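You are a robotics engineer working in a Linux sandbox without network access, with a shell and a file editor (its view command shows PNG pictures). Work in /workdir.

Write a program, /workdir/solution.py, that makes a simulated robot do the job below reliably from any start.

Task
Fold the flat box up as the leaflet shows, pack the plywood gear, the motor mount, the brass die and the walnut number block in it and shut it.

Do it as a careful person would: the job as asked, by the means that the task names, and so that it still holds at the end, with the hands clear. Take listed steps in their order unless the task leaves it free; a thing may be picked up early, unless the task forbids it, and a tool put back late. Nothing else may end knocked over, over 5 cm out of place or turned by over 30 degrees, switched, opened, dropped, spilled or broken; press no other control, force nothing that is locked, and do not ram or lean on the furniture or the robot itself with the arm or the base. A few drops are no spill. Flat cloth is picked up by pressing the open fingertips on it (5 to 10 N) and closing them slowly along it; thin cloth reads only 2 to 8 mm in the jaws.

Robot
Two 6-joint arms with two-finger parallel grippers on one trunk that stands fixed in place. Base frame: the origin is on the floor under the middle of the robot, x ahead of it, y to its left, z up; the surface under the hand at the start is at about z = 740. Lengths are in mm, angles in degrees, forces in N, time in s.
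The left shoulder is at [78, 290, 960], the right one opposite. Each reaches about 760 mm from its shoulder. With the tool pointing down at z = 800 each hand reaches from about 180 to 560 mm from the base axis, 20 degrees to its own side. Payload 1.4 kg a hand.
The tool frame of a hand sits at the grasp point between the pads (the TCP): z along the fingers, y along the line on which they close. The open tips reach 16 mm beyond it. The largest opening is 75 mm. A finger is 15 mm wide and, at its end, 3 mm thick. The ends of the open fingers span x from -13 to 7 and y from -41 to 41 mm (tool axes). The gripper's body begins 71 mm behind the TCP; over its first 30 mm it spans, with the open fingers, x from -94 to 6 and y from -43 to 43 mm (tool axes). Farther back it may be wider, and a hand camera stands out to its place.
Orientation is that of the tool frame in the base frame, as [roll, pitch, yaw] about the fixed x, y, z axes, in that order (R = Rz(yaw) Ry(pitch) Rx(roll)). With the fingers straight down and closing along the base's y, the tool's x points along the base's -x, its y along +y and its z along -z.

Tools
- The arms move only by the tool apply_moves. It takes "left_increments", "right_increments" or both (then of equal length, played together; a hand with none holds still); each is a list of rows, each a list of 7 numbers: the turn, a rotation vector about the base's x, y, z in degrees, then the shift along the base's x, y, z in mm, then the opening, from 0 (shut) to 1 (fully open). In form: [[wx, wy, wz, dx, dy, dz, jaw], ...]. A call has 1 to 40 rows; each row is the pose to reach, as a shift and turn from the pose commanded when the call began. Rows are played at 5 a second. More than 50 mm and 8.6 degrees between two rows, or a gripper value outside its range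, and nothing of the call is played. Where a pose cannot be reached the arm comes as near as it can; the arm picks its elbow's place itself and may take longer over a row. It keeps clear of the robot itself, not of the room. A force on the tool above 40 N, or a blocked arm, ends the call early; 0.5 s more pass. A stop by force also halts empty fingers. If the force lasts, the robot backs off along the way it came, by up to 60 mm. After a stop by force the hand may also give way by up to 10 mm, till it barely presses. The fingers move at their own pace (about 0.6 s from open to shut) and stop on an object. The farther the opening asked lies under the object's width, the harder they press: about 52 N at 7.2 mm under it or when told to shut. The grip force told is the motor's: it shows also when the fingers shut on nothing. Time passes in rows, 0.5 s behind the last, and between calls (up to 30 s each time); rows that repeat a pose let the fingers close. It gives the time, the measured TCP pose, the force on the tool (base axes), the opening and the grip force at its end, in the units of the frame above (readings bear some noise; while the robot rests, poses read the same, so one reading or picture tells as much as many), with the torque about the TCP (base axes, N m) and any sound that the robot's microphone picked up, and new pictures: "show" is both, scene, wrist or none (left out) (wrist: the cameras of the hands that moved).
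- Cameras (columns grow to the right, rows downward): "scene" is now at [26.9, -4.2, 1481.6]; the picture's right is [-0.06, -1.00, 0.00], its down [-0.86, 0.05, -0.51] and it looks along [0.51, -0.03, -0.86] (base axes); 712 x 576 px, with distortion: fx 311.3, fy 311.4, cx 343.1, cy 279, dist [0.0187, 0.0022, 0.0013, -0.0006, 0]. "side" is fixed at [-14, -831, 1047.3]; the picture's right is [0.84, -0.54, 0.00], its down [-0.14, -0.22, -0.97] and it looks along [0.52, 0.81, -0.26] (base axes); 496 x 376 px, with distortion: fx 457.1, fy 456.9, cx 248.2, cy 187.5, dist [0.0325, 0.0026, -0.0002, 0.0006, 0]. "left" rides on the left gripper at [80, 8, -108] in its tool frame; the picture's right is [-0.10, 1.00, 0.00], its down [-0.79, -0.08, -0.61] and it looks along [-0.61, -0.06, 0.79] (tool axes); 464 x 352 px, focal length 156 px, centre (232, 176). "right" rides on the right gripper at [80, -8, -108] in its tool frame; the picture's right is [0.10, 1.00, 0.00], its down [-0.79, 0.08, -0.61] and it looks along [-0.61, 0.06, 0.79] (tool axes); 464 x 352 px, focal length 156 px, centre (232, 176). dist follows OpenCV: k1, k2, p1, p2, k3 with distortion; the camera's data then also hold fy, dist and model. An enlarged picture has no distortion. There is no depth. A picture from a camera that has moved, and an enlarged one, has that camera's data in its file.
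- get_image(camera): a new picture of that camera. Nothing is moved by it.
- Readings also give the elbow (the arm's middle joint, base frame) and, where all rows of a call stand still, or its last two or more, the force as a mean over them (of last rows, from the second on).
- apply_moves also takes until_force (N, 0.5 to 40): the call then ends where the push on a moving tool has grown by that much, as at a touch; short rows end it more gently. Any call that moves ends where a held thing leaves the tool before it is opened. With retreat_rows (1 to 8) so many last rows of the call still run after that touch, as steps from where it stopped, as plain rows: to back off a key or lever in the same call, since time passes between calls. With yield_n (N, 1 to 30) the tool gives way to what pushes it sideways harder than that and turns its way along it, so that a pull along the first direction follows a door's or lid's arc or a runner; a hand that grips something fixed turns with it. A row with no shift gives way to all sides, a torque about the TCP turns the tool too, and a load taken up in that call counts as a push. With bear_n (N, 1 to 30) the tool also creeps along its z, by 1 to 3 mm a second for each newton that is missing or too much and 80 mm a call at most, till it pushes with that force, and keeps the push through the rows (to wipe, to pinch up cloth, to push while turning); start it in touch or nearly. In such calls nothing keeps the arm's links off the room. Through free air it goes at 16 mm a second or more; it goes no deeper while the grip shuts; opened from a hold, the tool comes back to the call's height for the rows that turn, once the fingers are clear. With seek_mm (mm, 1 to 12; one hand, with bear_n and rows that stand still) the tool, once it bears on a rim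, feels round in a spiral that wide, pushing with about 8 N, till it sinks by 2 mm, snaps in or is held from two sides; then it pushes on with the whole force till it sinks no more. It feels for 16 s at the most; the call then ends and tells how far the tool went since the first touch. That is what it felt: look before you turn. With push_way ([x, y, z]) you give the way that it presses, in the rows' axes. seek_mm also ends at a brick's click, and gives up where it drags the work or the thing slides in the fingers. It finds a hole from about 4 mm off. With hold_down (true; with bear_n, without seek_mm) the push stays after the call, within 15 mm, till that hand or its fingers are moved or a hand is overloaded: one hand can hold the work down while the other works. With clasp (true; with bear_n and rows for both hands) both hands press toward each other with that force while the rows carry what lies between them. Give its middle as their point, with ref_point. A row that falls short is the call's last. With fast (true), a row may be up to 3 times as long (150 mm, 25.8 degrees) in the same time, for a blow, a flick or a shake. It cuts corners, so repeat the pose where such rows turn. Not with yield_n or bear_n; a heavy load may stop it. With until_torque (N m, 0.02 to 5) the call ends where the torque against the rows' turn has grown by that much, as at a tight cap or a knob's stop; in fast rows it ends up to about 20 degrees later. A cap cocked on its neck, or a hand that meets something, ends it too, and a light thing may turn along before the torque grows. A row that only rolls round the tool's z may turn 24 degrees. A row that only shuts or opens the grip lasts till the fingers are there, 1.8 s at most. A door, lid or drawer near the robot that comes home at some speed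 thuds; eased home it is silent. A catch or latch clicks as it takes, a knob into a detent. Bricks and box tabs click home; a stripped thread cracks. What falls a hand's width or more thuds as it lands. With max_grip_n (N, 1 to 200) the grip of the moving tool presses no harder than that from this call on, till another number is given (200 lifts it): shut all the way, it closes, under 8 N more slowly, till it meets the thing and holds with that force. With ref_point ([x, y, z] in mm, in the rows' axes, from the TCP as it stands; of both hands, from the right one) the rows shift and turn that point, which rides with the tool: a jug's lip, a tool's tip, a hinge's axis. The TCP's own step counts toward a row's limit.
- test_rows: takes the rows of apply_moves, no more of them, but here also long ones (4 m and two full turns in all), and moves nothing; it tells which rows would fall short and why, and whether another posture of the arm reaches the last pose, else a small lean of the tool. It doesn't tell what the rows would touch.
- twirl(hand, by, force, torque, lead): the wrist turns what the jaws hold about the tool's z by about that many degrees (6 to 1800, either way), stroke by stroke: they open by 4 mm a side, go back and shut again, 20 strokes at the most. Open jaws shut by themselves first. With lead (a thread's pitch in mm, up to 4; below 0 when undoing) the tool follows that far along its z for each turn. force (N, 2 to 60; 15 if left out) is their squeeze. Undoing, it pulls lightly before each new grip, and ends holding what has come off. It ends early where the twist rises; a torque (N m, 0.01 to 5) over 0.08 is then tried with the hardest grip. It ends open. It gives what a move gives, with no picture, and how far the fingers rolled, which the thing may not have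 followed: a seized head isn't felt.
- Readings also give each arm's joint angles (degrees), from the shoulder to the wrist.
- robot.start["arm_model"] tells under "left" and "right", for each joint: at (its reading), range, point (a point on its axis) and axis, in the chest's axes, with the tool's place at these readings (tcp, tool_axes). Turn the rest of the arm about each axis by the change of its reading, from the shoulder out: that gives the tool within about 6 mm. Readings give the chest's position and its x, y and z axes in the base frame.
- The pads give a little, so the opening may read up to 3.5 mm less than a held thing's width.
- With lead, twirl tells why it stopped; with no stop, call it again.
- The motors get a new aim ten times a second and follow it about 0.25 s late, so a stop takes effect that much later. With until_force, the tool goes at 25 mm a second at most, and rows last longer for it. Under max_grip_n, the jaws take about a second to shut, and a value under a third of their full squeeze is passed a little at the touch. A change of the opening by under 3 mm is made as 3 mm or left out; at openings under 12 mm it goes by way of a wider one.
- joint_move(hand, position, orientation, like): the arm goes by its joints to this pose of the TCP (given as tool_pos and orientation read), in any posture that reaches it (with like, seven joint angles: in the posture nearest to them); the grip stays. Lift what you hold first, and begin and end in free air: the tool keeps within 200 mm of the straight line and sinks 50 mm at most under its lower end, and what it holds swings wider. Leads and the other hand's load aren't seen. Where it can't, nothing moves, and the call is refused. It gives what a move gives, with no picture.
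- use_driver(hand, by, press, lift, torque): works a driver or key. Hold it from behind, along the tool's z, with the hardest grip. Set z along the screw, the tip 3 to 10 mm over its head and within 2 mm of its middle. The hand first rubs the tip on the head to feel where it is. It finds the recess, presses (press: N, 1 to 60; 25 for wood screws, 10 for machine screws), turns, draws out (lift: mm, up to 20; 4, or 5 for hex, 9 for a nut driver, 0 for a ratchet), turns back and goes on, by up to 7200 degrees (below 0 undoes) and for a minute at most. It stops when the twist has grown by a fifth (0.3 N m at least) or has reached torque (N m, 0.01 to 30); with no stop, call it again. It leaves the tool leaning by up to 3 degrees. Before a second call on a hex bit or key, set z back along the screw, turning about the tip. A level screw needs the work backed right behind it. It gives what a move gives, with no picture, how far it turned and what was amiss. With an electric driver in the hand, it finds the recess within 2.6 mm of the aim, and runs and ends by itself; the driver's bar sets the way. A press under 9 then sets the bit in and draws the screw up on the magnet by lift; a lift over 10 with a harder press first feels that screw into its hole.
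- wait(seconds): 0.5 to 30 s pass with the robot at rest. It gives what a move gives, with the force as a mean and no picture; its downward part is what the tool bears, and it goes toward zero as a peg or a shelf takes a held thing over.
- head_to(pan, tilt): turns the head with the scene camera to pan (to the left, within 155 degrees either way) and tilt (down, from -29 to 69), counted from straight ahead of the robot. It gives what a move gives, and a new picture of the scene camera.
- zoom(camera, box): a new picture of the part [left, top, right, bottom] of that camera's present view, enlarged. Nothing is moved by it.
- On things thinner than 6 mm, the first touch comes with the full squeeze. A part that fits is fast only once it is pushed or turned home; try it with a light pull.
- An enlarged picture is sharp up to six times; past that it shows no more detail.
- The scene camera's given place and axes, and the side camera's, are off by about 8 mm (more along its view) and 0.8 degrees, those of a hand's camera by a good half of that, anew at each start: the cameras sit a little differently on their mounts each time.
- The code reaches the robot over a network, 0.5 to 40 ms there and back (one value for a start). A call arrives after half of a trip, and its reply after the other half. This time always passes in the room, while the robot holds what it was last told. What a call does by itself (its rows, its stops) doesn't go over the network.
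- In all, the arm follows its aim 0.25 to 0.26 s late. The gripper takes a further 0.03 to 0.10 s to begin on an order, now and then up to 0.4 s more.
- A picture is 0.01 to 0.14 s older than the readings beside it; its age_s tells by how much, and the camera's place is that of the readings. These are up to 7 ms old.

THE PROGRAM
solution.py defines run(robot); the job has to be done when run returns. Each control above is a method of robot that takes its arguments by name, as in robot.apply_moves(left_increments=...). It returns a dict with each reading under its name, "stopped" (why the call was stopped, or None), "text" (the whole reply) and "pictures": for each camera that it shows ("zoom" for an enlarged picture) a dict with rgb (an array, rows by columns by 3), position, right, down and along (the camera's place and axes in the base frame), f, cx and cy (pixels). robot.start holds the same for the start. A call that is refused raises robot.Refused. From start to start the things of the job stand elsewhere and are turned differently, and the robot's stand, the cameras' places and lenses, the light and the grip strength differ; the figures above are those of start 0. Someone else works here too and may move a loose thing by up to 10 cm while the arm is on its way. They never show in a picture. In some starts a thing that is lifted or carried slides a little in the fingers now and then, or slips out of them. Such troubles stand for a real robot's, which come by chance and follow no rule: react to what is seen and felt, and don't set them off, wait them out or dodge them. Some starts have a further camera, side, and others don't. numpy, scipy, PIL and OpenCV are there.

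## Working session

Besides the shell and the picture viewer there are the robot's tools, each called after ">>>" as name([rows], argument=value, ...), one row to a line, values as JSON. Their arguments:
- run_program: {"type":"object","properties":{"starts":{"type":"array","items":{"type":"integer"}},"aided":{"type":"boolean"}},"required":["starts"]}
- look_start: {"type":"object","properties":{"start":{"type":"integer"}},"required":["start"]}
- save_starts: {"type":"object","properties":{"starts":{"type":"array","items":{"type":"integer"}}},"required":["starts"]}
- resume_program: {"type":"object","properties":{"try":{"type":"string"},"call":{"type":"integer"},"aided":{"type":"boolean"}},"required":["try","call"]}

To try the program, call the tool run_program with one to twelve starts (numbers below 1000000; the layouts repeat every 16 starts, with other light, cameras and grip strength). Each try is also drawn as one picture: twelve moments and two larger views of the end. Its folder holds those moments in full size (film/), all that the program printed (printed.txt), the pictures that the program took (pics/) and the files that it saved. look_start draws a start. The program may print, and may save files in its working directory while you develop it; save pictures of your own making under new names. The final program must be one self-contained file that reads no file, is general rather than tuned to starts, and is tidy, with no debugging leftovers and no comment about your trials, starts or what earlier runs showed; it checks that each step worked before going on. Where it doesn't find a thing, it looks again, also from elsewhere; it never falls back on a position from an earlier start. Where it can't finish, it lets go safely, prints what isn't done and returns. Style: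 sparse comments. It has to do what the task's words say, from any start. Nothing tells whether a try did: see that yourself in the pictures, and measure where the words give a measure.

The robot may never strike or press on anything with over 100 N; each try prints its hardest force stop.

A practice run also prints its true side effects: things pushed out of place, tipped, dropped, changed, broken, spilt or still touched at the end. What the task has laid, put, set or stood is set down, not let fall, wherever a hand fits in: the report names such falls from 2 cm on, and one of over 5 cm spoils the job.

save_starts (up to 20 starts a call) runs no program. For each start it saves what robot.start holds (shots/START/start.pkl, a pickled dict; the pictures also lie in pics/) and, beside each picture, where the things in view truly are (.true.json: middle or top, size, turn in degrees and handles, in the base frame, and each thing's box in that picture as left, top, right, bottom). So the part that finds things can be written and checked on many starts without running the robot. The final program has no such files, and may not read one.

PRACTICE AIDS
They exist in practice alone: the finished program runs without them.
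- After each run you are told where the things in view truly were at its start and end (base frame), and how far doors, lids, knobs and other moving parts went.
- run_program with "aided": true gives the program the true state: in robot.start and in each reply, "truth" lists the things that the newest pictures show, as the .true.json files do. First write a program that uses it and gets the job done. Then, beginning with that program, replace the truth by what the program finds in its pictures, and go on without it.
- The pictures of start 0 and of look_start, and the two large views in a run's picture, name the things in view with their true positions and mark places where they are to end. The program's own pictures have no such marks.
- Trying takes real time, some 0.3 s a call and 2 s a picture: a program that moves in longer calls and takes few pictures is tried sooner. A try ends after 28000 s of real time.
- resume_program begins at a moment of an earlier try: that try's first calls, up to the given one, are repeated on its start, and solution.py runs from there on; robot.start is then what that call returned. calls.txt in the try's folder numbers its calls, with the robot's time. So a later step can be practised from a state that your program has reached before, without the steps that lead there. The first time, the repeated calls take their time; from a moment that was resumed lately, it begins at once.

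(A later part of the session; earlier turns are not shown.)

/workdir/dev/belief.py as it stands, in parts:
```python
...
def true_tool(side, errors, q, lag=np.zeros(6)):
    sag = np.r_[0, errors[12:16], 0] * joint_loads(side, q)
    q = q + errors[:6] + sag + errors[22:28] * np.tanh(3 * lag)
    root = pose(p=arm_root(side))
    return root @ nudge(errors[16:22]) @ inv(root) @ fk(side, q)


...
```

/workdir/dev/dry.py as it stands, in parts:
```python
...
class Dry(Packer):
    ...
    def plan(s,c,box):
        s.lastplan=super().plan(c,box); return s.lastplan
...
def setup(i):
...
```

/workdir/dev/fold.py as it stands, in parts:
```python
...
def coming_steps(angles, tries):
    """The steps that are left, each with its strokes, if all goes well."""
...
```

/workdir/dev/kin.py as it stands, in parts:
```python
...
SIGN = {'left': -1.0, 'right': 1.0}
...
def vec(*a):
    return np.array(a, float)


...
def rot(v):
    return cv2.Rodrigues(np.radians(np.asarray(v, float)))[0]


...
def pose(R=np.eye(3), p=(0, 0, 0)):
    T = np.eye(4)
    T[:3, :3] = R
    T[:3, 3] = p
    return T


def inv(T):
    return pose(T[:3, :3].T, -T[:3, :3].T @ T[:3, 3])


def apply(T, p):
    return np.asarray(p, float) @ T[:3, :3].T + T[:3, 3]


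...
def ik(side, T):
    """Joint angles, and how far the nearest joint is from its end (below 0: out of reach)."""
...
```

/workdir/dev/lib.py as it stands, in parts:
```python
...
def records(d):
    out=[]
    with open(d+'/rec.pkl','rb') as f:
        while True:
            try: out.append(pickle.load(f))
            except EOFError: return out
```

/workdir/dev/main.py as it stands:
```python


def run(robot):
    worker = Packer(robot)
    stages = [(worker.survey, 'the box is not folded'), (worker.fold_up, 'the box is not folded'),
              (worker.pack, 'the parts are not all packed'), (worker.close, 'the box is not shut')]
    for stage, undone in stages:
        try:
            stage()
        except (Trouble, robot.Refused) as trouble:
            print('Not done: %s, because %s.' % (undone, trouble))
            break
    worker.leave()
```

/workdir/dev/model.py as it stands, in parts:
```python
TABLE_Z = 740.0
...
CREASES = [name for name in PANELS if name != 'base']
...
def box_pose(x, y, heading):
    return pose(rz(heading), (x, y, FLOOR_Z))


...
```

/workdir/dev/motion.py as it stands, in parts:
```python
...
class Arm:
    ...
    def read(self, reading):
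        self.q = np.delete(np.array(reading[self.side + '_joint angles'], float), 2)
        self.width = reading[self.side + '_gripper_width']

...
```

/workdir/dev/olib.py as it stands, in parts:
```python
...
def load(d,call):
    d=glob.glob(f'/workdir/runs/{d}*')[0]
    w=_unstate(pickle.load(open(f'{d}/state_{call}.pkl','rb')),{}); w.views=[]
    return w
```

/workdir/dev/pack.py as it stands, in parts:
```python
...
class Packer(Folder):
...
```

```bash
cd /workdir/dev; cat belief.py watch.py
```

```text
OTHER = {'left': 'right', 'right': 'left'}
CAMERA_IN_TOOL = {'left': pose(rz(95.6) @ rx(-37.8), (80, 8, -108)),
                  'right': pose(rz(84.4) @ rx(-37.8), (80, -8, -108))}
# Joint zeros, camera mount, sag per N m, arm mount, play in the gears.
ARM_SPREAD = np.r_[[2.0] * 6, [3.0] * 3, [0.4] * 3, 0.1, 0.15, 0.6, 1.0, [3.0] * 3, [0.5] * 3, [0.12] * 6]
ARM_MEAN = np.r_[np.zeros(12), 0.08, 0.08, 0.7, 1.0, np.zeros(6), [0.08] * 6]


def joint_loads(side, q):
    """Gravity's torque on each joint, roughly, less that of an ordinary posture."""
    shoulder, elbow, pitch, wrist, T = chain(side, q)
    Z = rz(SIGN[side] * q[0])
    across, bend = Z[:, 1], SIGN[side] * (Z @ ry(q[1] + q[2] + q[3]))[:, 0]
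    masses = vec(1.2, 1.0, 0.45, 0.4, 0.65) * 0.00981
    centres = np.array([(shoulder + elbow) / 2, (elbow + pitch) / 2, (pitch + wrist) / 2, wrist,
                        wrist + 56 * T[:3, 2]])

    def torque(point, axis, first):
        arm = masses[first:] @ (centres[first:] - point)
        return arm[0] * axis[1] - arm[1] * axis[0]

    return vec(0, torque(shoulder, across, 0) - 8, torque(elbow, across, 1) - 5, torque(pitch, across, 2),
               torque(wrist, bend, 4), 0)


def true_tool(side, errors, q, lag=np.zeros(6)):
    sag = np.r_[0, errors[12:16], 0] * joint_loads(side, q)
    q = q + errors[:6] + sag + errors[22:28] * np.tanh(3 * lag)
    root = pose(p=arm_root(side))
    return root @ nudge(errors[16:22]) @ inv(root) @ fk(side, q)


class Belief:
    """One Gaussian over the errors of arms and cameras, the box's place and its creases."""
    parts = {'left': slice(0, 28), 'right': slice(28, 56), 'scene': slice(56, 62), 'box': slice(62, 65),
             'creases': slice(65, 65 + len(CREASES))}

    def __init__(self):
        self.guess = {}
        self.x = np.r_[ARM_MEAN, ARM_MEAN, np.zeros(9 + len(CREASES))]
        self.P = np.diag(np.r_[ARM_SPREAD, ARM_SPREAD, 5, 5, 9, 0.7, 0.7, 0.7, 30, 30, 5,
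                               np.full(len(CREASES), 0.02)] ** 2)

    def __getitem__(self, name):
        if name in CREASES:
            return self.x[65 + CREASES.index(name)]
        return self.x[self.parts[name]]

    def box(self):
        return box_pose(*self['box'])

    def angles(self):
        return dict(zip(CREASES, self['creases']))

    def panels(self):
        return panel_poses(self.box(), self.angles())

    def spread(self, name):
        i = 65 + CREASES.index(name)
        return np.sqrt(self.P[i, i])

    def expect(self, name, angle, spread):
        i = 65 + CREASES.index(name)
        self.x[i] = self.guess[name] = angle
        self.P[i, :] = self.P[:, i] = 0
        self.P[i, i] = spread ** 2

    def vague(self):
        return [name for name in CREASES if self.spread(name) > 4]

    def sure(self):
        """The panels whose place is known."""
        return [name for name in PANELS if not hangs_from(name, self.vague())]

    def put_box(self, place, shift, turn):
        self.x[62:65] = place
        self.P[62:65, :] = self.P[:, 62:65] = 0
        self.loosen(shift, turn)

    def loosen(self, shift, turn):
        self.P[62:65, 62:65] += np.diag(vec(shift, shift, turn) ** 2)

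    def camera(self, view, errors):
        if view.name == 'scene':
            return view.told @ nudge(errors)
        return true_tool(view.name, errors, view.q, view.lag) @ CAMERA_IN_TOOL[view.name] @ nudge(errors[6:12])

    def observe(self, view, names, reaches=(10, 6, 4, 3)):
        """Updates the belief with the box's outline in a picture. Gives the count of points that fit."""
        own = np.arange(len(self.x))[self.parts[view.name]]
        loose = [i for i in range(62, len(self.x)) if self.P[i, i] > 0.05 ** 2]
        n = len(self.x)
        jitter = vec(0.5, 0.5, 0.4, 0.1, 0.1, 0.1) * (0.3 if view.name == 'scene' else 1)
        prior = np.zeros((n + 6, n + 6))
        prior[:n, :n], prior[n:, n:] = np.linalg.inv(self.P), np.diag(jitter ** -2)
        x0 = np.r_[self.x, np.zeros(6)]
        x = x0.copy()
        poses_at = lambda x: panel_poses(box_pose(*x[62:65]), dict(zip(CREASES, x[65:n])))
        for reach in reaches:
            mount = self.camera(view, x[own])
            view.T, poses = mount @ nudge(x[n:]), poses_at(x)
            found = match_rims(view, poses, reach, names)
            e = rim_errors(view, view.T, poses, found)
            J = np.zeros((len(e), n + 6))
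            for k, d in enumerate(np.eye(6) * 0.01):
                J[:, n + k] = (rim_errors(view, view.T @ nudge(d), poses, found) - e) / 0.01
            for i, d in zip(own, np.eye(len(own)) * 0.01):
                D = inv(mount) @ self.camera(view, x[own] + d)
                J[:, i] = J[:, n:] @ np.r_[D[:3, 3], np.degrees([D[2, 1], D[0, 2], D[1, 0]])] / 0.01
            for i in loose:
                J[:, i] = (rim_errors(view, view.T, poses_at(x + np.eye(n + 6)[i] * 0.01), found) - e) / 0.01
            step = np.zeros(n + 6)
            for scale in np.geomspace(reach, max(reach / 3.5, 0.8), 6):
                w = 0.4 / max(reach / 3.5, 0.8) ** 2 / (1 + ((e + J @ step) / scale) ** 2) ** 2
                H = J.T @ (J * w[:, None]) + prior
                step = -np.linalg.solve(H, J.T @ (w * e) + prior @ (x - x0))
            x += step
        view.T, view.found = self.camera(view, x[own]) @ nudge(x[n:]), found
        view.surprise = (x - x0) @ prior @ (x - x0)
        self.x, self.P = x[:n], np.linalg.inv(H)[:n, :n]
        return int((np.abs(e + J @ step) < 1).sum())


SIDES, WINGS = ('side+', 'side-'), ('wing+', 'wing-')
FRONT_EARS, BACK_EARS = ('front_ear+', 'front_ear-'), ('back_ear+', 'back_ear-')
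ROLL = 'front', 'top', 'inner'
GROUPS = [(name,) for name in SIDES] + [('back', 'lid'), ROLL] + [(name,) for name in FRONT_EARS + BACK_EARS + WINGS + ('flap',)]


def rolled(front, fold):
    top = np.minimum(fold, 22 + 0.35 * (fold - 22))
    return {'front': front, 'top': top, 'inner': fold - top}


def trial_angles(belief, group):
    """Angles to try for creases that are found together, and what speaks against each beforehand."""
    def round_about(names, least, step, most):
        middle, spread = sum(belief[name] for name in names), max(np.hypot(belief.spread(names[0]), belief.spread(names[-1])) / 1.4, 2)
        reach = max(3.5 * spread, least)
        values = middle + step * np.arange(-(reach // step), reach // step + 1)
        values = values[(values > min(middle, 0) - 7) & (values < max(most, middle + 1))]
        return values, np.minimum(((values - middle) / spread) ** 2 / 2, 4 if spread > 4 else 7)

    if len(group) == 1:
        values, against = round_about(group, 130, 1.5, 125)
        return {group[0]: values}, against
    first, against_first = round_about(group[:1], 12, 2.5 if group == ROLL else 1.5, 97)
    second, against_second = round_about(group[1:], 12, 4 if group == ROLL else 2, 186 if group == ROLL else 97)
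    first, second = (a.ravel() for a in np.meshgrid(first, second, indexing='ij'))
    return rolled(first, second) if group == ROLL else dict(zip(group, (first, second))), np.add.outer(against_first, against_second).ravel()


def view_stroke(angles, targets, seed, crease=None):
    """Poses from which a hand's camera sees points of the box's frame, and if asked, how a crease stands."""
    R, rng = leanings(55, 700, seed)[0], np.random.default_rng(seed)
    distance = rng.uniform(190, 430, (len(R), 1))
    eyes = targets[rng.integers(len(targets), size=len(R))] - R @ ry(-14)[:, 2] * distance
    T = poses_of(R, eyes - R @ CAMERA_IN_TOOL['left'][:3, 3])
    cost = (distance[:, 0] - 190) / 50
    if crease:
        poses, names = panel_poses(np.eye(4), angles), [crease, 'inner'] if crease in ROLL else [crease]
        points, along = rim_points(poses, names)
        moved = rim_points(panel_poses(np.eye(4), {**angles, crease: angles[crease] + 1}), names)[0] - points
        rays = points - eyes[:, None]
        shown = nearest_card(poses, eyes, points + 0 * rays) > 0.97
        gain = (shown * np.abs((np.cross(rays, along) * moved).sum(-1)) / (rays * rays).sum(-1)).sum(1)
        cost = 16 * (1 - gain / (gain.max() + 1e-9))
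    stroke = Stroke(T[:, None], 0, shapes_of(angles, [{}]), cost=cost)
    keep = (card_gap(stroke.T[:, 0, :3, 3], panel_poses(np.eye(4), angles)) > 50) & (stroke.T[:, 0, 2, 3] > 90)
    stroke.T, stroke.slack, stroke.cost = stroke.T[keep], stroke.slack[keep], stroke.cost[keep]
    return stroke


class Watcher(Mover):
    """Keeps track of the box, the parts and the room."""

    def __init__(self, robot):
        super().__init__(robot)
        self.views, self.glances, self.wanted, self.last_seen = [], 0, tuple(PARTS), {}
        self.wide = self.view('scene', robot.start['pictures']['scene'])

    def part_pose(self, name):
        return self.room.blocks[name][0]

    def set_part(self, name, T):
        T = pose(self.belief.box()[:3, :3], T[:3, 3]) if name in ROUND else T
        self.room.blocks[name] = T, PARTS[name] * (-0.5, -0.5, 0), PARTS[name] * (0.5, 0.5, 1)
        self.last_seen[name] = T[:3, 3]

    def close_up(self, points):
        """The scene camera's picture, enlarged round these points."""
        px = self.wide.project(points)
        middle = np.clip((px.min(0) + px.max(0)) / 2, 0, self.wide.size)
        half = np.array(self.wide.size) * np.clip((np.ptp(px, axis=0) / self.wide.size).max() * 0.58, 1 / 12, 0.5)
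        middle = np.clip(middle, half, self.wide.size - half)
        return self.zoomed('scene', np.r_[middle - half, middle + half])

    def fit(self, view, reaches=(10, 6, 4, 3)):
        """Updates the belief with a picture, unless the two can't be brought to agree."""
        belief = self.belief
        before = belief.x.copy(), belief.P.copy()
        belief.observe(view, belief.sure(), reaches)
        said = rim_evidence(view, belief.panels(), belief.sure())
        if (said == -1).sum() < 12 + 0.45 * (said > 0.3).sum():
            return True
        belief.x, belief.P = before
        view.T = belief.camera(view, belief[view.name])
        return False

    def locate(self):
        """Finds the box anywhere on the table."""
        belief = self.belief
        before = belief.x.copy(), belief.P.copy()
        self.wide.T = belief.camera(self.wide, belief['scene'])
        place, match = find_box(self.wide, belief.angles(), belief['box'][:2])
        belief.put_box(place, 15, 4)
        if match > 0.4 and self.fit(self.wide):
            self.views = []
            return True
        belief.x, belief.P = before
        return False

    def look(self, *cameras):
        for name in cameras:
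            view = self.close_up(rim_points(self.belief.panels(), PANELS)[0][0]) if name == 'scene' else self.picture(name)
            self.belief.loosen(0.5, 0.1)
            if not self.fit(view, (14, 8, 4, 3)):
                self.wide = self.picture('scene')
                self.locate()
                view.T = self.belief.camera(view, self.belief[name])
                self.fit(view)
            self.views = self.views[-4:] + [view]
        for group in GROUPS:
            self.gauge(group)

    def gauge(self, group):
        """Tries angles for these creases on the pictures taken since the box was last touched."""
        belief = self.belief
        vague = [name for name in belief.vague() if name not in group]
        if hangs_from(group[0], vague):
            return
        names = [name for name in PANELS if hangs_from(name, group) and not hangs_from(name, vague)]
        trials, against = trial_angles(belief, group)
        poses = panel_poses(belief.box(), {**belief.angles(), **trials})
        score = sum(rim_evidence(view, poses, names).sum(1) for view in self.views) - against
        best, points = score.argmax(), rim_points(poses, names)[0]
        others = np.linalg.norm(points - points[best], axis=-1).max(1) > 7
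        clear = score[best] - score[others].max() > 5
        if set(group) & set(belief.vague()) or clear and others[against.argmin()]:
            for name in group:
                if clear:
                    belief.expect(name, trials[name][best], 2.5)
                belief.guess[name] = trials[name][best]
            if clear:
                for view in self.views:
                    belief.observe(view, names, (3, 3))

    def disturb(self, changes={}, shift=3):
        """The box has been touched; changes gives the expected angle and spread of the creases worked on."""
        belief, self.views = self.belief, []
        belief.loosen(shift, shift / 3)
        for name in CREASES:
            if name in changes:
                belief.expect(name, *changes[name])
            elif abs(belief[name]) > 4 or PANELS[name][0] in changes:
                belief.expect(name, belief[name], max(belief.spread(name), 2))

    def glance(self, targets, crease=None, sides=tuple(SIGN), used=()):
        """Brings a hand's camera to where it sees these points, by a short move or, to calibrate, in a posture unlike those used."""
        self.glances += 1
        ways = self.room.ways(view_stroke(self.belief.angles(), np.reshape(targets, (-1, 3)), self.glances, crease), self.belief.box(), sides, 60)

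        def merit(way):
            move = np.abs((way.q[0] - self.arms[way.side].q) * (1.2, 1.2, 1, 0.8, 0.8, 0.7)).max()
            novelty = min([np.linalg.norm((way.q[0] - q) * (2, 1, 1, 1, 1.3, 0.6)) for q in used], default=0)
            return way.score - move / 14 + min(novelty, 100) / 4 - 4 * (arms_gap(self.balls(OTHER[way.side]), way.balls).min() < 30)

        for way in sorted(ways, key=merit, reverse=True)[:8]:
            if arms_gap(self.balls(OTHER[way.side]), way.balls).min() >= 30 or self.park(OTHER[way.side], way.balls):
                if self.try_go(way.side, way.q[0], 0):
                    return way.side

    def measure(self, side):
        """Looks until it is known how every crease stands, or takes the best guess."""
        belief = self.belief
        self.look(side, 'scene')
        for turn in range(9):
            vague = [group for group in GROUPS if set(group) & set(belief.vague())]
            if not vague:
                return
            crease = 'inner' if vague[0] == ROLL else vague[0][-1]
            angles = {**belief.angles(), **{name: belief.guess.get(name, belief[name]) for name in vague[0]}}
            side = self.glance(rim_points(panel_poses(np.eye(4), angles), [crease])[0][0].mean(0), crease)
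            if side:
                self.look(side)
            if turn % 3 == 2 and set(vague[0]) & set(belief.vague()):
                self.settle_for(vague[0])
        self.settle_for(belief.vague())

    def settle_for(self, names):
        for name in names:
            self.belief.expect(name, self.belief.guess.get(name, self.belief[name]), 3.9)

    def calibrate(self, side, count):
        """Pictures of the box from many postures tell how the arm and its camera truly stand."""
        spots = np.array([(u, v, 0) for u in (-200, -100, 0, 80, 150) for v in (-70, 0, 70)])
        spots, used = spots[apply(self.belief.box(), spots)[:, 0] > 230], []
        for _ in range(count):
            if self.glance(spots, sides=[side], used=used):
                used.append(self.arms[side].q)
                first = self.belief.P[self.belief.parts[side], self.belief.parts[side]].diagonal()[3] > 3
                self.fit(self.picture(side), (24, 14, 8, 4, 3) if first else (16, 8, 4, 3))

    def map_room(self, views):
        for view in views:
            view.T = self.belief.camera(view, self.belief['scene'])
        self.room.table, self.room.blocks = find_table(views)
        leaflet, shown = find_leaflet(views, self.room.table)
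        if shown > 0.1:
            self.room.blocks['leaflet'] = leaflet
        for view in views[::-1]:
            self.map_things(view)

    def map_things(self, view):
        """Notes the loose things that have gone from their places and those that have come into view."""
        blocks = self.room.blocks
        for name, block in list(blocks.items()):
            if block[2][2] < 40 and name != 'leaflet' and is_gone(view, block):
                del blocks[name]
        for name in self.wanted:
            if name not in blocks:
                self.spot(name, view, (500, 0), 600, 0.75)
        known = [apply(T, outline(name)) for name, T in self.belief.panels().items()]
        for block in find_things(view, self.room.table, known + [top_of(blocks[name]) for name in ['leaflet', *PARTS] if name in blocks]):
            near = [name for name in blocks if name.startswith('thing') and block_gap(apply(inv(blocks[name][0]), block[0][:3, 3]), *blocks[name][1:]) < 10]
            if not near or block[2][:2].prod() > blocks[near[0]][2][:2].prod():
                blocks[near[0] if near else 'thing %d' % (self.glances + len(blocks) * 1000)] = block

    def check_things(self):
        self.wide = self.picture('scene')
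        self.map_things(self.wide)

    def spot(self, name, view, near, span, least=0.7):
        """Looks for a part in a picture, on the table or on the card."""
        T, match = find_part(view, name, near, span)
        if match < least or self.room.inset(T[:3, 3]) < 0:
            return False
        if card_gap(T[:3, 3], self.belief.panels()) < 3:
            T = find_part(view, name, T[:3, 3], 8, TABLE_Z + CARD)[0]
        self.set_part(name, T)
        return True

    def survey(self):
        """Finds everything and calibrates the arms, with looks past each arm in turn."""
        self.belief.put_box((350, 0, 0), 30, 5)
        if not self.locate():
            raise Trouble('the flat box is not to be seen')
        views = [self.wide]
        self.map_room(views)
        for side in ('right', 'left'):
            self.fit(self.view(side, self.robot.start['pictures'][side]), (24, 14, 8, 4, 3))
        for side in ('left', 'right'):
            self.park(side, parks=PARKS[::-1])
        for side in (None, 'right', 'left'):
            if side:
                self.park(OTHER[side], parks=PARKS[::-1])
                self.calibrate(side, 9)
            self.wide = self.picture('scene')
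            self.fit(self.wide)
            self.look('scene')
            views.append(self.wide)
            self.map_room(views)
```

```bash
cd /workdir/dev; pkill -f dry.py; cat dry.py | head -90; cat hooks.py | head -110; cat see.py; ls ../runs/062_start24 ../runs/062_start24/film | head -60
```

```text
"""Dry run of the planning with a kinematic stand-in for the robot."""
from lib import *
import sys, traceback
exec(open('/workdir/dev/main.py').read())
class Fake:
    Refused=KeyError
    def __init__(s,i):
        s.start=start(i); s.T={a:measured_pose(s.start,a) for a in SIGN}; s.w={a:75. for a in SIGN}; s.t=0; s.calls=0; s.hold=None
    def reply(s):
        r={'stopped':None,'text':'click click' if 0 else ''}
        for a in SIGN:
            q=many_ik(a,s.T[a]); r[a+'_joint angles']=np.insert(q,2,0); r[a+'_gripper_width']=s.w[a]
        return r
    def apply_moves(s,**k):
        s.calls+=1; n=0
        for a in SIGN:
            rows=k.get(a+'_increments')
            if rows: r=np.array(rows[-1]); s.T[a]=pose(rot(r[:3])@s.T[a][:3,:3],s.T[a][:3,3]+r[3:6]); s.w[a]=max(75*r[6],s.hold or 0); n=len(rows)
        s.t+=n/5+0.5
        return s.reply()
    def wait(s,seconds): s.t+=seconds
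Arm.expected_lag=lambda self,q,way:np.zeros(6); Arm.learn=lambda *a:None
class Dry(Packer):
    def look(s,*c): s.robot.t+=0.3
    def picture(s,n): return None
    def check_things(s): pass
    def spot(s,name,*a):
        if name not in s.room.blocks: s.set_part(name,s.moved)
        return True
    def fit(s,*a): return True
    def measure(s,side): s.settle_for(s.belief.vague())
    def take(s,steps):
        t=time.time(); before=Counter(s.tries); ok=super().take(steps); st=list(s.tries-before)
        if VERB or not ok: print('  ',st or ('none of',steps),'%.0fs'%(time.time()-t),round(s.robot.t),flush=True)
        return ok
    def plan(s,c,box):
        s.lastplan=super().plan(c,box); return s.lastplan
    def attempt(s,action,changes,way,*more):
        if action.__name__=='carry': s.notes.append('CARRY%s%.0f(%.0f,%.0f,%.0f)'%(way.side[0].upper(),way.score,*more[0][:2,3],np.degrees(np.arctan2(more[0][1,0],more[0][0,0]))))
        else: s.notes.append('%s%s%.0f'%(action.__name__[:2],way.side[0].upper(),s.lastplan[0]))
        if action.__name__=='prise':
            n=list(changes)[-1]; changes={'top':(20,5)} if n=='inner' else {n:(35,5)}
        super().attempt(action,changes,way,*more)
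    def withdraw(s):
        e=sys.exc_info()[1]
        if e: print('   MISHAP',e,[f.name for f in traceback.extract_tb(e.__traceback__)][1:],flush=True)
        super().withdraw()
    def transfer(s,name,way,put,packing):
        s.robot.hold=put.opening[-1]-11; a=s.part_pose(name)[:2,3]
        try: super().transfer(name,way,put,packing)
        finally: s.robot.hold=None
        if not packing: s.notes.append('%s%s%.0f>(%.0f,%.0f)'%(name.split()[-1],way.side[0].upper(),way.score,*s.part_pose(name)[:2,3]))
        else: s.notes.append('pk%s%.0f/%.0f'%(way.side[0].upper(),way.score,put.score))
    def drag(s,name,way):
        T=s.belief.box()@way.T; s.moved=lifted(s.part_pose(name),0.8*(T[4]-T[3])[:3,3]); super().drag(name,way); s.notes.append('dr%s%.0f'%(way.side[0].upper(),way.score))
    def seek(s):
        for n in PARTS:
            if n not in s.room.blocks: s.set_part(n,pose(p=s.last_seen[n]))
    def best_places(s):
        t=time.time(); assert s.tries['relocate']<5; r=super().best_places(); print('   places %.0fs'%(time.time()-t),[(round(a),len(p)) for a,b,p,c in r[:4]],flush=True); return r
def setup(i):
    w=Dry(Fake(i)); w.notes=[]; tr=truth(i); b=w.belief; b.x[:56]=0
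    b.put_box((*tr['flat box']['centre'][:2],tr['flat box']['yaw']-90),0.1,0.1)
    b.observe(w.wide,PANELS,(20,10,6,4,3)); w.wanted=(); w.map_room([w.wide]); w.wanted=tuple(PARTS)
    for n in list(w.room.blocks):
        if n.startswith('thing') and w.room.blocks[n][0][1,3]>-350: del w.room.blocks[n]
    known={0:(640,270,40),6:(610,230,60),13:(640,230,50),11:(330,470,0)}
    for n,t in tr.items():
        if n in PARTS: w.set_part(n,pose(rz(t['yaw']*(PARTS[n][0]!=PARTS[n][1])),(*t['centre'][:2],TABLE_Z)))
    c=tr.get('carriage')
    if c: c=(*c['centre'][:2],c['yaw'])
    else:
        th=[t for t in find_things(w.wide,w.room.table,[]) if max(t[2][:2])>40 and t[0][1,3]>0 and w.wide.sample(w.wide.hue,w.wide.project(apply(t[0],[(14,0,28),(0,14,28)]))).max()>0.12]
        c=(*th[0][0][:2,3],np.degrees(np.arctan2(th[0][0][1,0],th[0][0][0,0]))+90*(th[0][2][1]>th[0][2][0])) if th else known.get(i)
    if c: w.room.blocks['thing']=pose(rz(c[2]),(*c[:2],TABLE_Z)),vec(-52,-22,0),vec(52,22,32)
    return w
VERB=0
if __name__=='__main__':
    VERB='v' in sys.argv
    for i in [int(a) for a in sys.argv[1:] if a.isdigit()]:
        t0=time.time(); w=setup(i); print('==',i,w.belief['box'].round(),flush=True)
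        try:
            for side in ('left','right'): assert w.park(side,parks=PARKS[::-1])
            w.fold_up(); w.pack(); w.close(); w.leave()
        except Trouble as e: print('   TROUBLE',e)
        except Exception: print(traceback.format_exc()[-600:])
        print('  ',' '.join(w.notes)); print('   robot %.0f s, %d calls, cpu %.0f s'%(w.robot.t,w.robot.calls,time.time()-t0),flush=True)


import pickle, os, time, sys, traceback
from PIL import Image
np.set_printoptions(precision=1, suppress=True, linewidth=200)
_OUT = open('log.txt', 'w')
_T0 = time.time()
SHORT = {'right side': 'side+', 'left side': 'side-', 'right front ear': 'front_ear+', 'left front ear': 'front_ear-',
         'right back ear': 'back_ear+', 'left back ear': 'back_ear-', 'front wall': 'front', 'wall top': 'top',
         'inner wall': 'inner', 'back wall': 'back', 'lid': 'lid', 'lid flap': 'flap', 'right lid wing': 'wing+',
         'left lid wing': 'wing-'}
brief = lambda n: n.replace('front_ear', 'fe').replace('back_ear', 'be').replace('side', 's').replace('wing', 'w')


def log(*a):
    print(*a, file=_OUT, flush=True)


class Spy:
    def __init__(self, robot, calls=0):
        self._r, self.start, self.Refused, self.calls, self.t = robot, robot.start, robot.Refused, calls, 0
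        self.truth, self.age, self.before = {}, {}, None
        self.take(robot.start)

    def take(self, r):
        self.t = r.get('t') or self.t
        self.fresh = {t['name']: t for t in r.get('truth', [])}
        self.truth.update(self.fresh)
        self.age.update(dict.fromkeys(self.fresh, self.calls))
        for l in r['text'].split('\n'):
            if not l.startswith(('t:', 'left_', 'right_', 'chest', 'head', 'taken', 'stops so', 'truth')) and 'joints allow' not in l and 'times;' not in l and 'left the tool' not in l:
                log('      >>', self.calls, re.sub(r'out of reach, approached as far as the arm can|\(the readings.*|\(1 is at the shoulder\)', '', l)[:200])

    def __getattr__(self, name):
        def call(**k):
            self.calls += 1
            r = getattr(self._r, name)(**k)
            record('call', self.calls, name, k, {a: b for a, b in r.items() if a not in ('pictures', 'truth')}, self.before)
            self.take(r)
            return r
        return call

    def angles(self):
        return {SHORT[n[9:]]: t['now'] for n, t in self.truth.items() if n[9:] in SHORT}

    def box(self):
        b = self.truth.get('flat box')
        return vec(*b['centre'][:2], b['yaw'] - 90) if b else None


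def _state(o):
    if type(o).__name__ == 'View':
        return None
    if type(o).__name__ in globals() and hasattr(o, '__dict__') and type(o).__module__ == Spy.__module__:
        return ('obj', type(o).__name__, id(o), {k: _state(v) for k, v in o.__dict__.items() if k not in ('robot', 'reply', 'views')})
    if type(o) is dict:
        return {k: _state(v) for k, v in o.items()}
    return o


def _unstate(o, seen):
    if isinstance(o, tuple) and len(o) == 4 and isinstance(o[0], str) and o[0] == 'obj':
        if o[2] not in seen:
            seen[o[2]] = object.__new__(globals()[o[1]])
            seen[o[2]].__dict__.update({k: _unstate(v, seen) for k, v in o[3].items()})
        return seen[o[2]]
    if type(o) is dict:
        return {k: _unstate(v, seen) for k, v in o.items()}
    return o


def save(rig):
    pickle.dump(_state(rig), open(f'state_{rig.robot.calls}.pkl', 'wb'))


def restore(robot):
    import base64, zlib
    rig = _unstate(pickle.loads(zlib.decompress(base64.b64decode(SAVED))), {})
    rig.robot, rig.reply, rig.views = Spy(robot, SAVED_CALL), robot.start, []
    rig.wide = rig.picture('scene')
    return rig


_SHOTS = [0]


def snap(rig, tag, point=(0, 0, 30), half=170, cams=('side', 'scene')):
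    """Development close-ups of a point given in the box's frame."""
    X = apply(rig.belief.box(), point)
    for cam in cams:
        try:
            if cam in SIGN:
                p = rig.robot.get_image(camera=cam)['pictures'][cam]
            else:
                if cam not in rig.robot.start['pictures']:
                    rig.robot.start['pictures'][cam] = rig.robot.get_image(camera=cam)['pictures'][cam]
                v = View(rig.robot.start['pictures'][cam])
                c = v.project(X); h = half * v.f[0] / apply(inv(v.T), X)[2]; k = v.size[1] / v.size[0]
                box = [max(0, c[0] - h), max(0, c[1] - h * k), min(v.size[0], c[0] + h), min(v.size[1], c[1] + h * k)]
                p = rig.robot.zoom(camera=cam, box=[int(b) for b in box])['pictures']['zoom']
        except rig.robot.Refused:
            continue
        im = cv2.resize(p['rgb'], (464, 360), interpolation=cv2.INTER_AREA)
        im = np.clip(im * (125.0 / im.mean()), 0, 255).astype(np.uint8)
        cv2.putText(im, tag, (4, 18), 0, 0.6, (255, 255, 0), 2)
        _SHOTS[0] += 1
        Image.fromarray(im).save(f'snap_{_SHOTS[0]:03d}.jpg', quality=90)
import sys,glob,os
from off import *
d=sorted(glob.glob('/workdir/runs/*'))[-1] if sys.argv[1]=='last' else glob.glob(f'/workdir/runs/{int(sys.argv[1]):03d}_*')[0]
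f=sorted(glob.glob(d+'/snap_*.jpg'))
if len(sys.argv)>3: f=f[int(sys.argv[2])-1:int(sys.argv[3])]
elif len(sys.argv)>2: f=[f[int(i)-1] for i in sys.argv[2].split(',')]
else: print(d); print(open(d+'/log.txt').read())
if f: montage(f[:12],min(4,len(f)),'/tmp/a.png',1 if len(f)<=3 else 0.8)
else: Image.new('RGB',(8,8)).save('/tmp/a.png')
../runs/062_start24:
calls.txt
film
film.png
log.txt
pics
printed.txt
rec.pkl
solution.py
state_100.pkl
state_102.pkl
state_108.pkl
state_110.pkl
state_116.pkl
state_118.pkl
state_124.pkl
state_126.pkl
state_133.pkl
state_137.pkl
state_144.pkl
state_146.pkl
state_152.pkl
state_154.pkl
state_161.pkl
state_165.pkl
state_171.pkl
state_173.pkl
state_179.pkl
state_181.pkl
state_187.pkl
state_189.pkl
state_195.pkl
state_197.pkl
state_204.pkl
state_206.pkl
state_212.pkl
state_214.pkl
state_47.pkl
state_54.pkl
state_56.pkl
state_62.pkl
state_66.pkl
state_72.pkl
state_74.pkl
state_82.pkl
state_84.pkl
state_90.pkl
state_94.pkl

../runs/062_start24/film:
00_0s.png
01_24s.png
02_75s.png
03_107s.png
04_142s.png
05_206s.png
06_267s.png
07_306s.png
08_357s.png
09_426s.png
```

```bash
cd /workdir/dev; cat > maps.py <<'E'
from lib import *
import sys, pickle
exec(open('/workdir/dev/main.py').read())
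import dry
w=dry.setup(14)
w.room.blocks={}; w.room.table=(pose(p=(500,0,TABLE_Z)),vec(-900,-900,-99),vec(900,900,99))
coming=coming_steps(dict.fromkeys(CREASES,0.),Counter())
X,Y,H=np.arange(320,521,40),np.arange(-240,181,60),np.arange(10,171,16)
out={}
part=int(sys.argv[1])
for k,(step,ch) in enumerate(coming):
    if k%2!=part: continue
    t=time.time(); M=np.full((len(X),len(Y),len(H)),np.nan)
    for i,x in enumerate(X):
        for j,y in enumerate(Y):
            for l,h in enumerate(H):
                p=Packer.plan(w,ch,box_pose(x,y,h))
                if p: M[i,j,l]=p[0]/(len(p)-1)
    out[k]=step,M; print(k,step,round(time.time()-t),flush=True)
    pickle.dump((X,Y,H,out),open(f'/tmp/maps{part}.pkl','wb'))
E
export OMP_NUM_THREADS=1 OPENBLAS_NUM_THREADS=1; nohup python3 maps.py 0 > /tmp/m0.txt 2>&1 & 
cd /workdir/dev; export OMP_NUM_THREADS=1 OPENBLAS_NUM_THREADS=1; nohup python3 maps.py 1 > /tmp/m1.txt 2>&1 &
sleep 20; cat /tmp/m0.txt /tmp/m1.txt; cat lib.py olib.py; ls ../runs/062_start24/pics | head -100 | tr '\n' ' '
```

```text
import sys; sys.path.insert(0,'/workdir/dev')
from off import *
for _f in open('/workdir/dev/modules.txt').read().split():
    exec(compile(open(f'/workdir/dev/{_f}.py').read(),_f+'.py','exec'))
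np.set_printoptions(precision=2,suppress=True,linewidth=200)
def overlay(view,poses,k=2,gain=1.4,found=True):
    im=cv2.resize(np.clip(view.rgb*gain,0,255).astype(np.uint8),None,fx=k,fy=k,interpolation=cv2.INTER_CUBIC)
    for n,T in poses.items():
        c=outline(n,CARD/2)
        for a,b in zip(c,np.roll(c,-1,0)):
            X=apply(inv(view.T)@T,np.linspace(a,b,8)); X=X[X[:,2]>20]
            if len(X)>1: cv2.polylines(im,[np.int32(((view.pixels(X)+.5)*k-.5)*16)],False,(255,0,0),1,cv2.LINE_AA,4)
    if found:
      for n,(rim,nor,seen) in getattr(view,'found',{}).items():
        for s in seen: cv2.circle(im,tuple(np.int32(((s+.5)*k-.5)*16)),24,(0,255,0),-1,cv2.LINE_AA,4)
    return im
def rundir(run,start=''):
    return sorted(glob.glob(f'/workdir/runs/{int(run):03d}_start{start}*'))[0]
def records(d):
    out=[]
    with open(d+'/rec.pkl','rb') as f:
        while True:
            try: out.append(pickle.load(f))
            except EOFError: return out
from lib import *
import os
os.chdir('/tmp')
exec(open('/workdir/dev/hooks.py').read()); exec(open('/workdir/dev/dev.py').read())
def load(d,call):
    d=glob.glob(f'/workdir/runs/{d}*')[0]
    w=_unstate(pickle.load(open(f'{d}/state_{call}.pkl','rb')),{}); w.views=[]
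    return w
000_left.json 000_left.png 000_right.json 000_right.png 000_scene.json 000_scene.png 000_side.json 000_side.png 005_scene.json 005_scene.png 006_zoom.json 006_zoom.png 010_right.json 010_right.png 013_right.json 013_right.png 015_right.json 015_right.png 018_right.json 018_right.png 020_right.json 020_right.png 023_right.json 023_right.png 025_right.json 025_right.png 028_right.json 028_right.png 030_right.json 030_right.png 031_scene.json 031_scene.png 032_zoom.json 032_zoom.png 036_left.json 036_left.png 039_left.json 039_left.png 041_left.json 041_left.png 044_left.json 044_left.png 049_left.json 049_left.png 052_left.json 052_left.png 054_left.json 054_left.png 057_left.json 057_left.png 059_left.json 059_left.png 060_scene.json 060_scene.png 061_zoom.json 061_zoom.png 062_scene.json 062_scene.png 066_right.json 066_right.png 071_right.json 071_right.png 072_zoom.json 072_zoom.png 073_scene.json 073_scene.png 075_right.json 075_right.png 080_right.json 080_right.png 081_zoom.json 081_zoom.png 083_right.json 083_right.png 084_scene.json 084_scene.png 086_right.json 086_right.png 091_right.json 091_right.png 092_zoom.json 092_zoom.png 093_scene.json 093_scene.png 095_right.json 095_right.png 102_right.json 102_right.png 103_zoom.json 103_zoom.png 104_scene.json 104_scene.png 106_right.json 106_right.png 111_right.json 111_right.png 112_zoom.json 112_zoom.png 114_right.json 114_right.png 
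```

View /workdir/runs/062_start24/film.png

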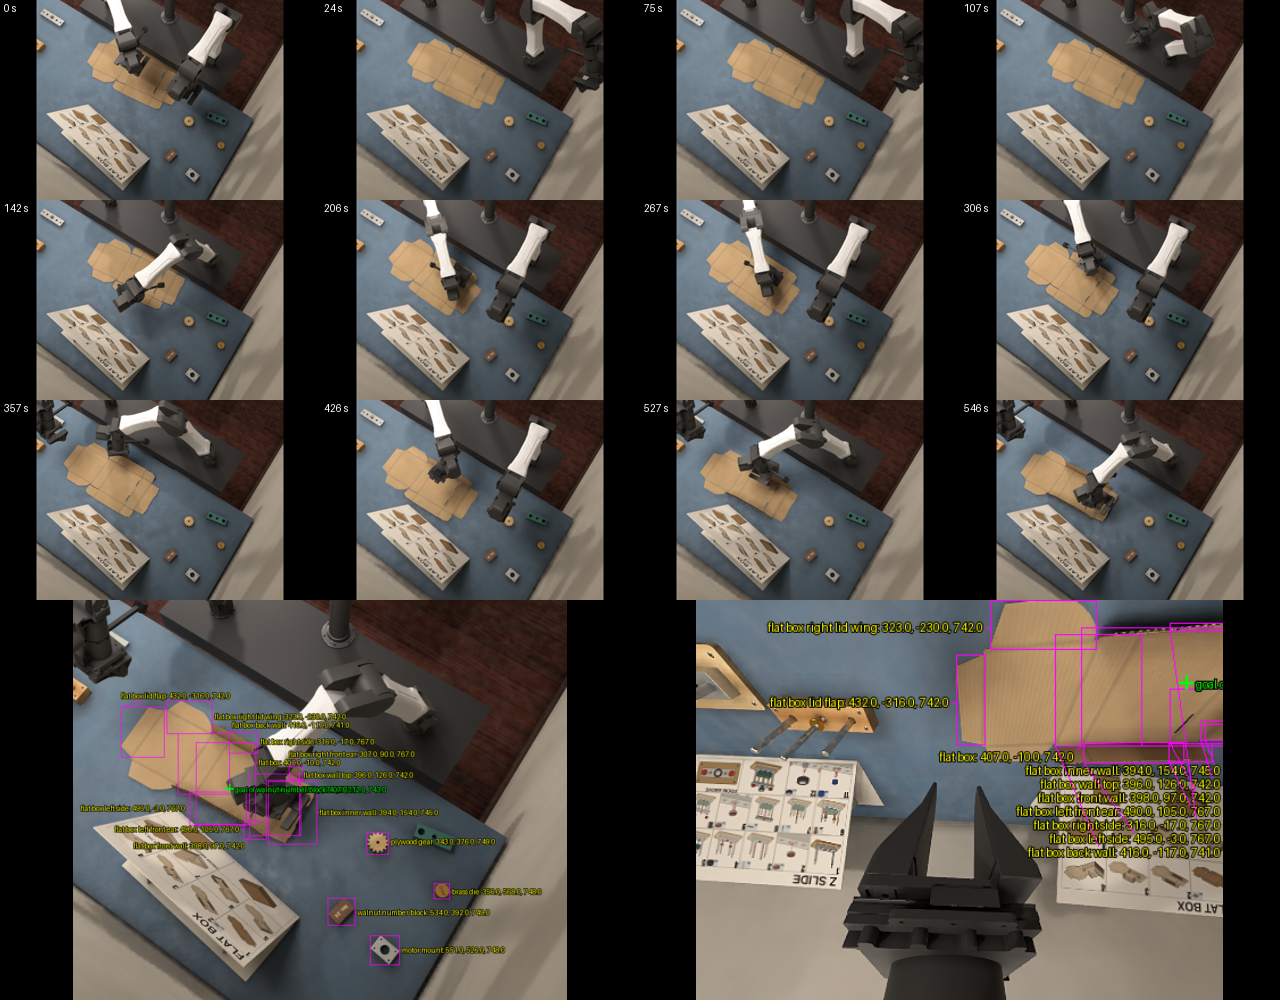

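```bash
cd /workdir/dev; cat > calls.py <<'E'
from olib import *
def show(d,a,b,tipframe=True):
    d=glob.glob(f'/workdir/runs/{d}*')[0]
    states=sorted(int(re.findall(r'(\d+).pkl',f)[0]) for f in glob.glob(d+'/state_*.pkl'))
    w=load(d.split('/')[-1],min([s for s in states if s>=b] or states[-1:]))
    box=None
    for r in records(d):
        if r[0]=='view' and r[1]<=b and r[6] is not None: box=r[6]
        if r[0]!='call' or not a<=r[1]<=b: continue
        _,n,name,k,rep,before=r
        if name!='apply_moves': 
            if name not in('get_image','zoom'): print(n,name)
            continue
        for side in SIGN:
            rows=k.get(side+'_increments')
            if not rows: continue
            q=np.delete(np.array(rep[side+'_joint angles']),2)
            last=np.array(rows[-1]); C=pose(rot(last[:3])@before[side][:3,:3],before[side][:3,3]+last[3:6])
            lag=q-ik(side,C)[0]
            T=inv(box_pose(*box))@true_tool(side,w.belief[side],q,lag)
            wd=rep[side+'_gripper_width']
            tips=apply(T,[(0,wd/2,16),(0,-wd/2,16)])
            print(n,side[0],len(rows),'w%.0f/%.0f'%(wd,75*last[6]),'g%.0f'%rep[side+'_grip_force'],'tips',np.round(tips).astype(int).tolist(),'z',np.round(T[:3,2],2),'F',np.round(rep[side+'_contact_force']).astype(int),'lag',np.round(lag,1),'q',np.round(q).astype(int), (rep['stopped'] or '')[:30])
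if __name__=='__main__': show(sys.argv[1],int(sys.argv[2]),int(sys.argv[3]))
E
OMP_NUM_THREADS=1 python3 calls.py 062_start24 147 187; cat /tmp/m0.txt /tmp/m1.txt
```

```text
148 r 11 w63/62 g0 tips [[-61, -84, 31], [-62, -147, 30]] z [ 0.2  0.  -1. ] F [-4 -1  1] lag [ 0.2 -1.4  3.5 -5.7  2.5  0.3] q [ 28  58  61  55  82 -62] 
150 r 8 w63/62 g0 tips [[-63, -74, -3], [-63, -137, -6]] z [ 0.2  0.1 -1. ] F [-3 -2 25] lag [ 0.2 -8.2 -2.4 -1.9  2.8  0.1] q [ 28  61  63  52  81 -62] 
151 r 16 w41/39 g0 tips [[-62, -86, -2], [-62, -114, 29]] z [ 0.2 -0.7 -0.7] F [-6 -1 18] lag [ -0.1  -1.3  -2.5 -12.6   6.   -3.4] q [ 39  41 126 -36 110 -64] 
152 r 9 w73/72 g0 tips [[-53, -92, 39], [-53, -161, 64]] z [ 0.2 -0.3 -0.9] F [-3 -2  1] lag [ 0.5 -0.4  2.8 -8.1  2.8 -0.3] q [ 31  41  90  22  91 -61] 
156 r 40 w62/62 g0 tips [[-56, -144, 31], [-58, -82, 37]] z [ 0.2  0.1 -1. ] F [-5 -1  1] lag [-0.1  4.8 -8.9  5.3  0.4 -3.7] q [ 18  61  59  61  79 106] 
157 r 1 w62/62 g0 tips [[-56, -144, 31], [-57, -83, 38]] z [ 0.2  0.1 -1. ] F [-5 -1  0] lag [-0.1  4.8 -8.9  5.3  0.2 -2.7] q [ 18  61  59  61  79 107] 
159 r 8 w61/62 g0 tips [[-59, -138, -6], [-59, -77, 2]] z [ 0.2  0.1 -1. ] F [-3 -2 23] lag [ -0.7  -1.1 -14.4   6.8  -7.3  -3.2] q [ 18  65  60  58  78 107] 
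160 r 16 w38/39 g0 tips [[-52, -113, 25], [-53, -84, 0]] z [ 0.2 -0.6 -0.7] F [-4 -4 15] lag [-1.7 -2.  -6.3 -1.7 -4.7  0.5] q [ 24  40 127 -34  93 106] 
161 r 8 w73/72 g0 tips [[-55, -157, 66], [-57, -86, 48]] z [ 0.2 -0.2 -0.9] F [-4 -1  0] lag [-0.2  3.1 -5.4  2.4  0.2 -1.3] q [ 20  42  90  29  85 108] 
164 r 17 w0/0 g39 tips [[24, -1, 149], [24, -1, 149]] z [-0.2 -0.6 -0.8] F [ 1 -1 -2] lag [-0.4  5.9 -2.9  1.4  0.2  1.4] q [ 53  32  82  49 126  50] 
167 r 17 w62/62 g0 tips [[-59, -142, 28], [-59, -81, 35]] z [ 0.2  0.1 -1. ] F [-3 -1  1] lag [-0.3  5.1 -8.5  5.2  0.4 -2.7] q [ 18  60  61  60  79 108] 
169 r 8 w62/62 g0 tips [[-60, -142, -6], [-60, -80, 2]] z [ 0.2  0.1 -1. ] F [-1 -2 22] lag [ -0.7  -1.4 -13.4   5.2  -6.2  -2.8] q [ 18  64  62  56  79 108] 
170 r 16 w39/39 g0 tips [[-55, -117, 27], [-56, -88, 0]] z [ 0.2 -0.7 -0.7] F [-3 -4 12] lag [-1.7 -1.8 -6.6 -1.4 -3.   0.6] q [ 25  40 127 -33  95 107] 
171 r 8 w73/72 g0 tips [[-55, -157, 67], [-56, -87, 48]] z [ 0.2 -0.3 -0.9] F [-3 -1  1] lag [-0.3  3.1 -5.   1.   0.1 -1.2] q [ 20  41  92  26  85 109] 
175 r 6 w62/62 g0 tips [[-58, -141, 32], [-59, -79, 37]] z [ 0.2  0.1 -1. ] F [-6 -2  1] lag [-0.2  4.7 -7.9  4.8  0.1 -1.6] q [ 19  59  62  60  79 107] 
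177 r 8 w61/62 g0 tips [[-59, -139, -5], [-60, -79, 2]] z [ 0.2  0.1 -1. ] F [-3 -2 20] lag [ -0.3  -0.7 -13.8   5.8  -6.   -2. ] q [ 19  64  61  57  79 106] 
178 r 16 w39/39 g0 tips [[-51, -112, 26], [-52, -83, 0]] z [ 0.2 -0.6 -0.7] F [-4 -3 14] lag [-1.6 -1.7 -6.4 -0.9 -4.6  0.3] q [ 25  40 127 -33  93 106] 
179 r 8 w72/72 g0 tips [[-55, -155, 66], [-55, -85, 47]] z [ 0.2 -0.3 -0.9] F [-5  0  1] lag [-0.1  3.  -4.8  0.9  0.1 -0.9] q [ 21  41  92  26  85 108] 
183 r 24 w62/62 g0 tips [[-56, -82, 39], [-56, -145, 39]] z [ 0.2 -0.  -1. ] F [-6 -3  0] lag [-0.4 -1.4  3.3 -5.4  2.2  0.6] q [ 30  59  57  57  81 -60] 
185 r 8 w62/62 g0 tips [[-55, -80, -2], [-54, -142, -4]] z [ 0.2  0.  -1. ] F [ 0 -1 22] lag [-0.3 -6.8 -2.2 -3.6  2.5  0. ] q [ 30  64  58  53  81 -61] 
186 r 16 w46/39 g13 tips [[-54, -84, -1], [-54, -115, 33]] z [ 0.2 -0.7 -0.7] F [-5 -1 17] lag [  0.   -1.3  -2.7 -12.    5.1  -2.5] q [ 41  42 123 -34 110 -62] 
187 r 8 w72/72 g0 tips [[-53, -89, 46], [-53, -156, 71]] z [ 0.2 -0.3 -0.9] F [-4 -2  1] lag [ 0.4 -0.7  3.3 -8.5  2.7 -0.2] q [ 32  41  89  23  91 -60] 
```

```bash
cd /workdir/dev; cat > t3.py <<'E'
from olib import *
for d,c in (('062_start24',47),('062_start24',214),('062_start30',46),('062_start30',220),('062_start22',47),('062_start22',214)):
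    w=load(d,c)
    for s,a in w.arms.items():
        co=np.linalg.solve(a.weights,a.sums[...,None])[...,0]
        print(d,c,s,'band',np.round(co[:,0],1),'slope',np.round(co[:,1],2),'off',np.round(co[:,2],1))
E
OMP_NUM_THREADS=1 python3 t3.py; cat /tmp/m0.txt /tmp/m1.txt
```

```text
062_start24 47 left band [0.2 1.3 1.  0.9 1.  0.9] slope [0.  0.1 0.2 0.  0.  0. ] off [ 0.1 -0.   0.2  0.1 -0.   0.1]
062_start24 47 right band [0.3 1.3 1.1 0.8 1.3 0.9] slope [0.  0.1 0.2 0.  0.  0. ] off [ 0.   0.1  0.2 -0.1  0.  -0.1]
062_start24 214 left band [0.2 1.3 1.  0.8 0.9 0.9] slope [0.  0.1 0.2 0.  0.  0. ] off [ 0.1  0.   0.2  0.1 -0.   0.1]
062_start24 214 right band [ 0.4  1.1  0.1 -0.2  0.5  0.9] slope [ 0.   0.1  0.5  0.3 -0.   0. ] off [ 0.1  1.2 -0.4 -0.8  0.7 -0.3]
062_start30 46 left band [0.3 1.2 1.  0.8 1.2 1. ] slope [0.  0.1 0.2 0.  0.  0. ] off [0.  0.  0.2 0.1 0.1 0.1]
062_start30 46 right band [0.4 1.3 0.9 0.8 1.1 1.1] slope [ 0.   0.1  0.2  0.  -0.   0. ] off [-0.   0.1  0.1 -0.1  0.   0.1]
062_start30 220 left band [0.2 1.2 1.1 0.9 1.1 0.9] slope [0.  0.1 0.2 0.  0.  0. ] off [ 0.  -0.   0.3 -0.  -0.1  0.1]
062_start30 220 right band [0.3 1.3 0.9 1.  1.2 1. ] slope [ 0.   0.1  0.1  0.1 -0.   0. ] off [ 0.   0.3  0.2 -0.1  0.2 -0. ]
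062_start22 47 left band [0.2 1.4 1.1 1.  1.1 0.9] slope [ 0.   0.1  0.2  0.  -0.   0. ] off [ 0.1  0.1  0.2 -0.  -0.1 -0. ]
062_start22 47 right band [0.4 1.2 1.2 1.  1.  1. ] slope [0.  0.1 0.2 0.  0.  0. ] off [ 0.   0.   0.2 -0.1  0.  -0. ]
062_start22 214 left band [0.2 1.4 1.1 1.1 1.1 0.8] slope [ 0.   0.2  0.2  0.1 -0.   0. ] off [0.1 0.1 0.3 0.1 0.  0. ]
062_start22 214 right band [0.3 1.2 0.8 0.9 0.9 1. ] slope [0.  0.1 0.1 0.1 0.  0. ] off [ 0.1  0.2  0.3 -0.2 -0.1  0. ]
0 ('prise', 'side+') 24
2 ('bend', 'side+') 25
1 ('prise', 'side-') 24
3 ('bend', 'side-') 18
```

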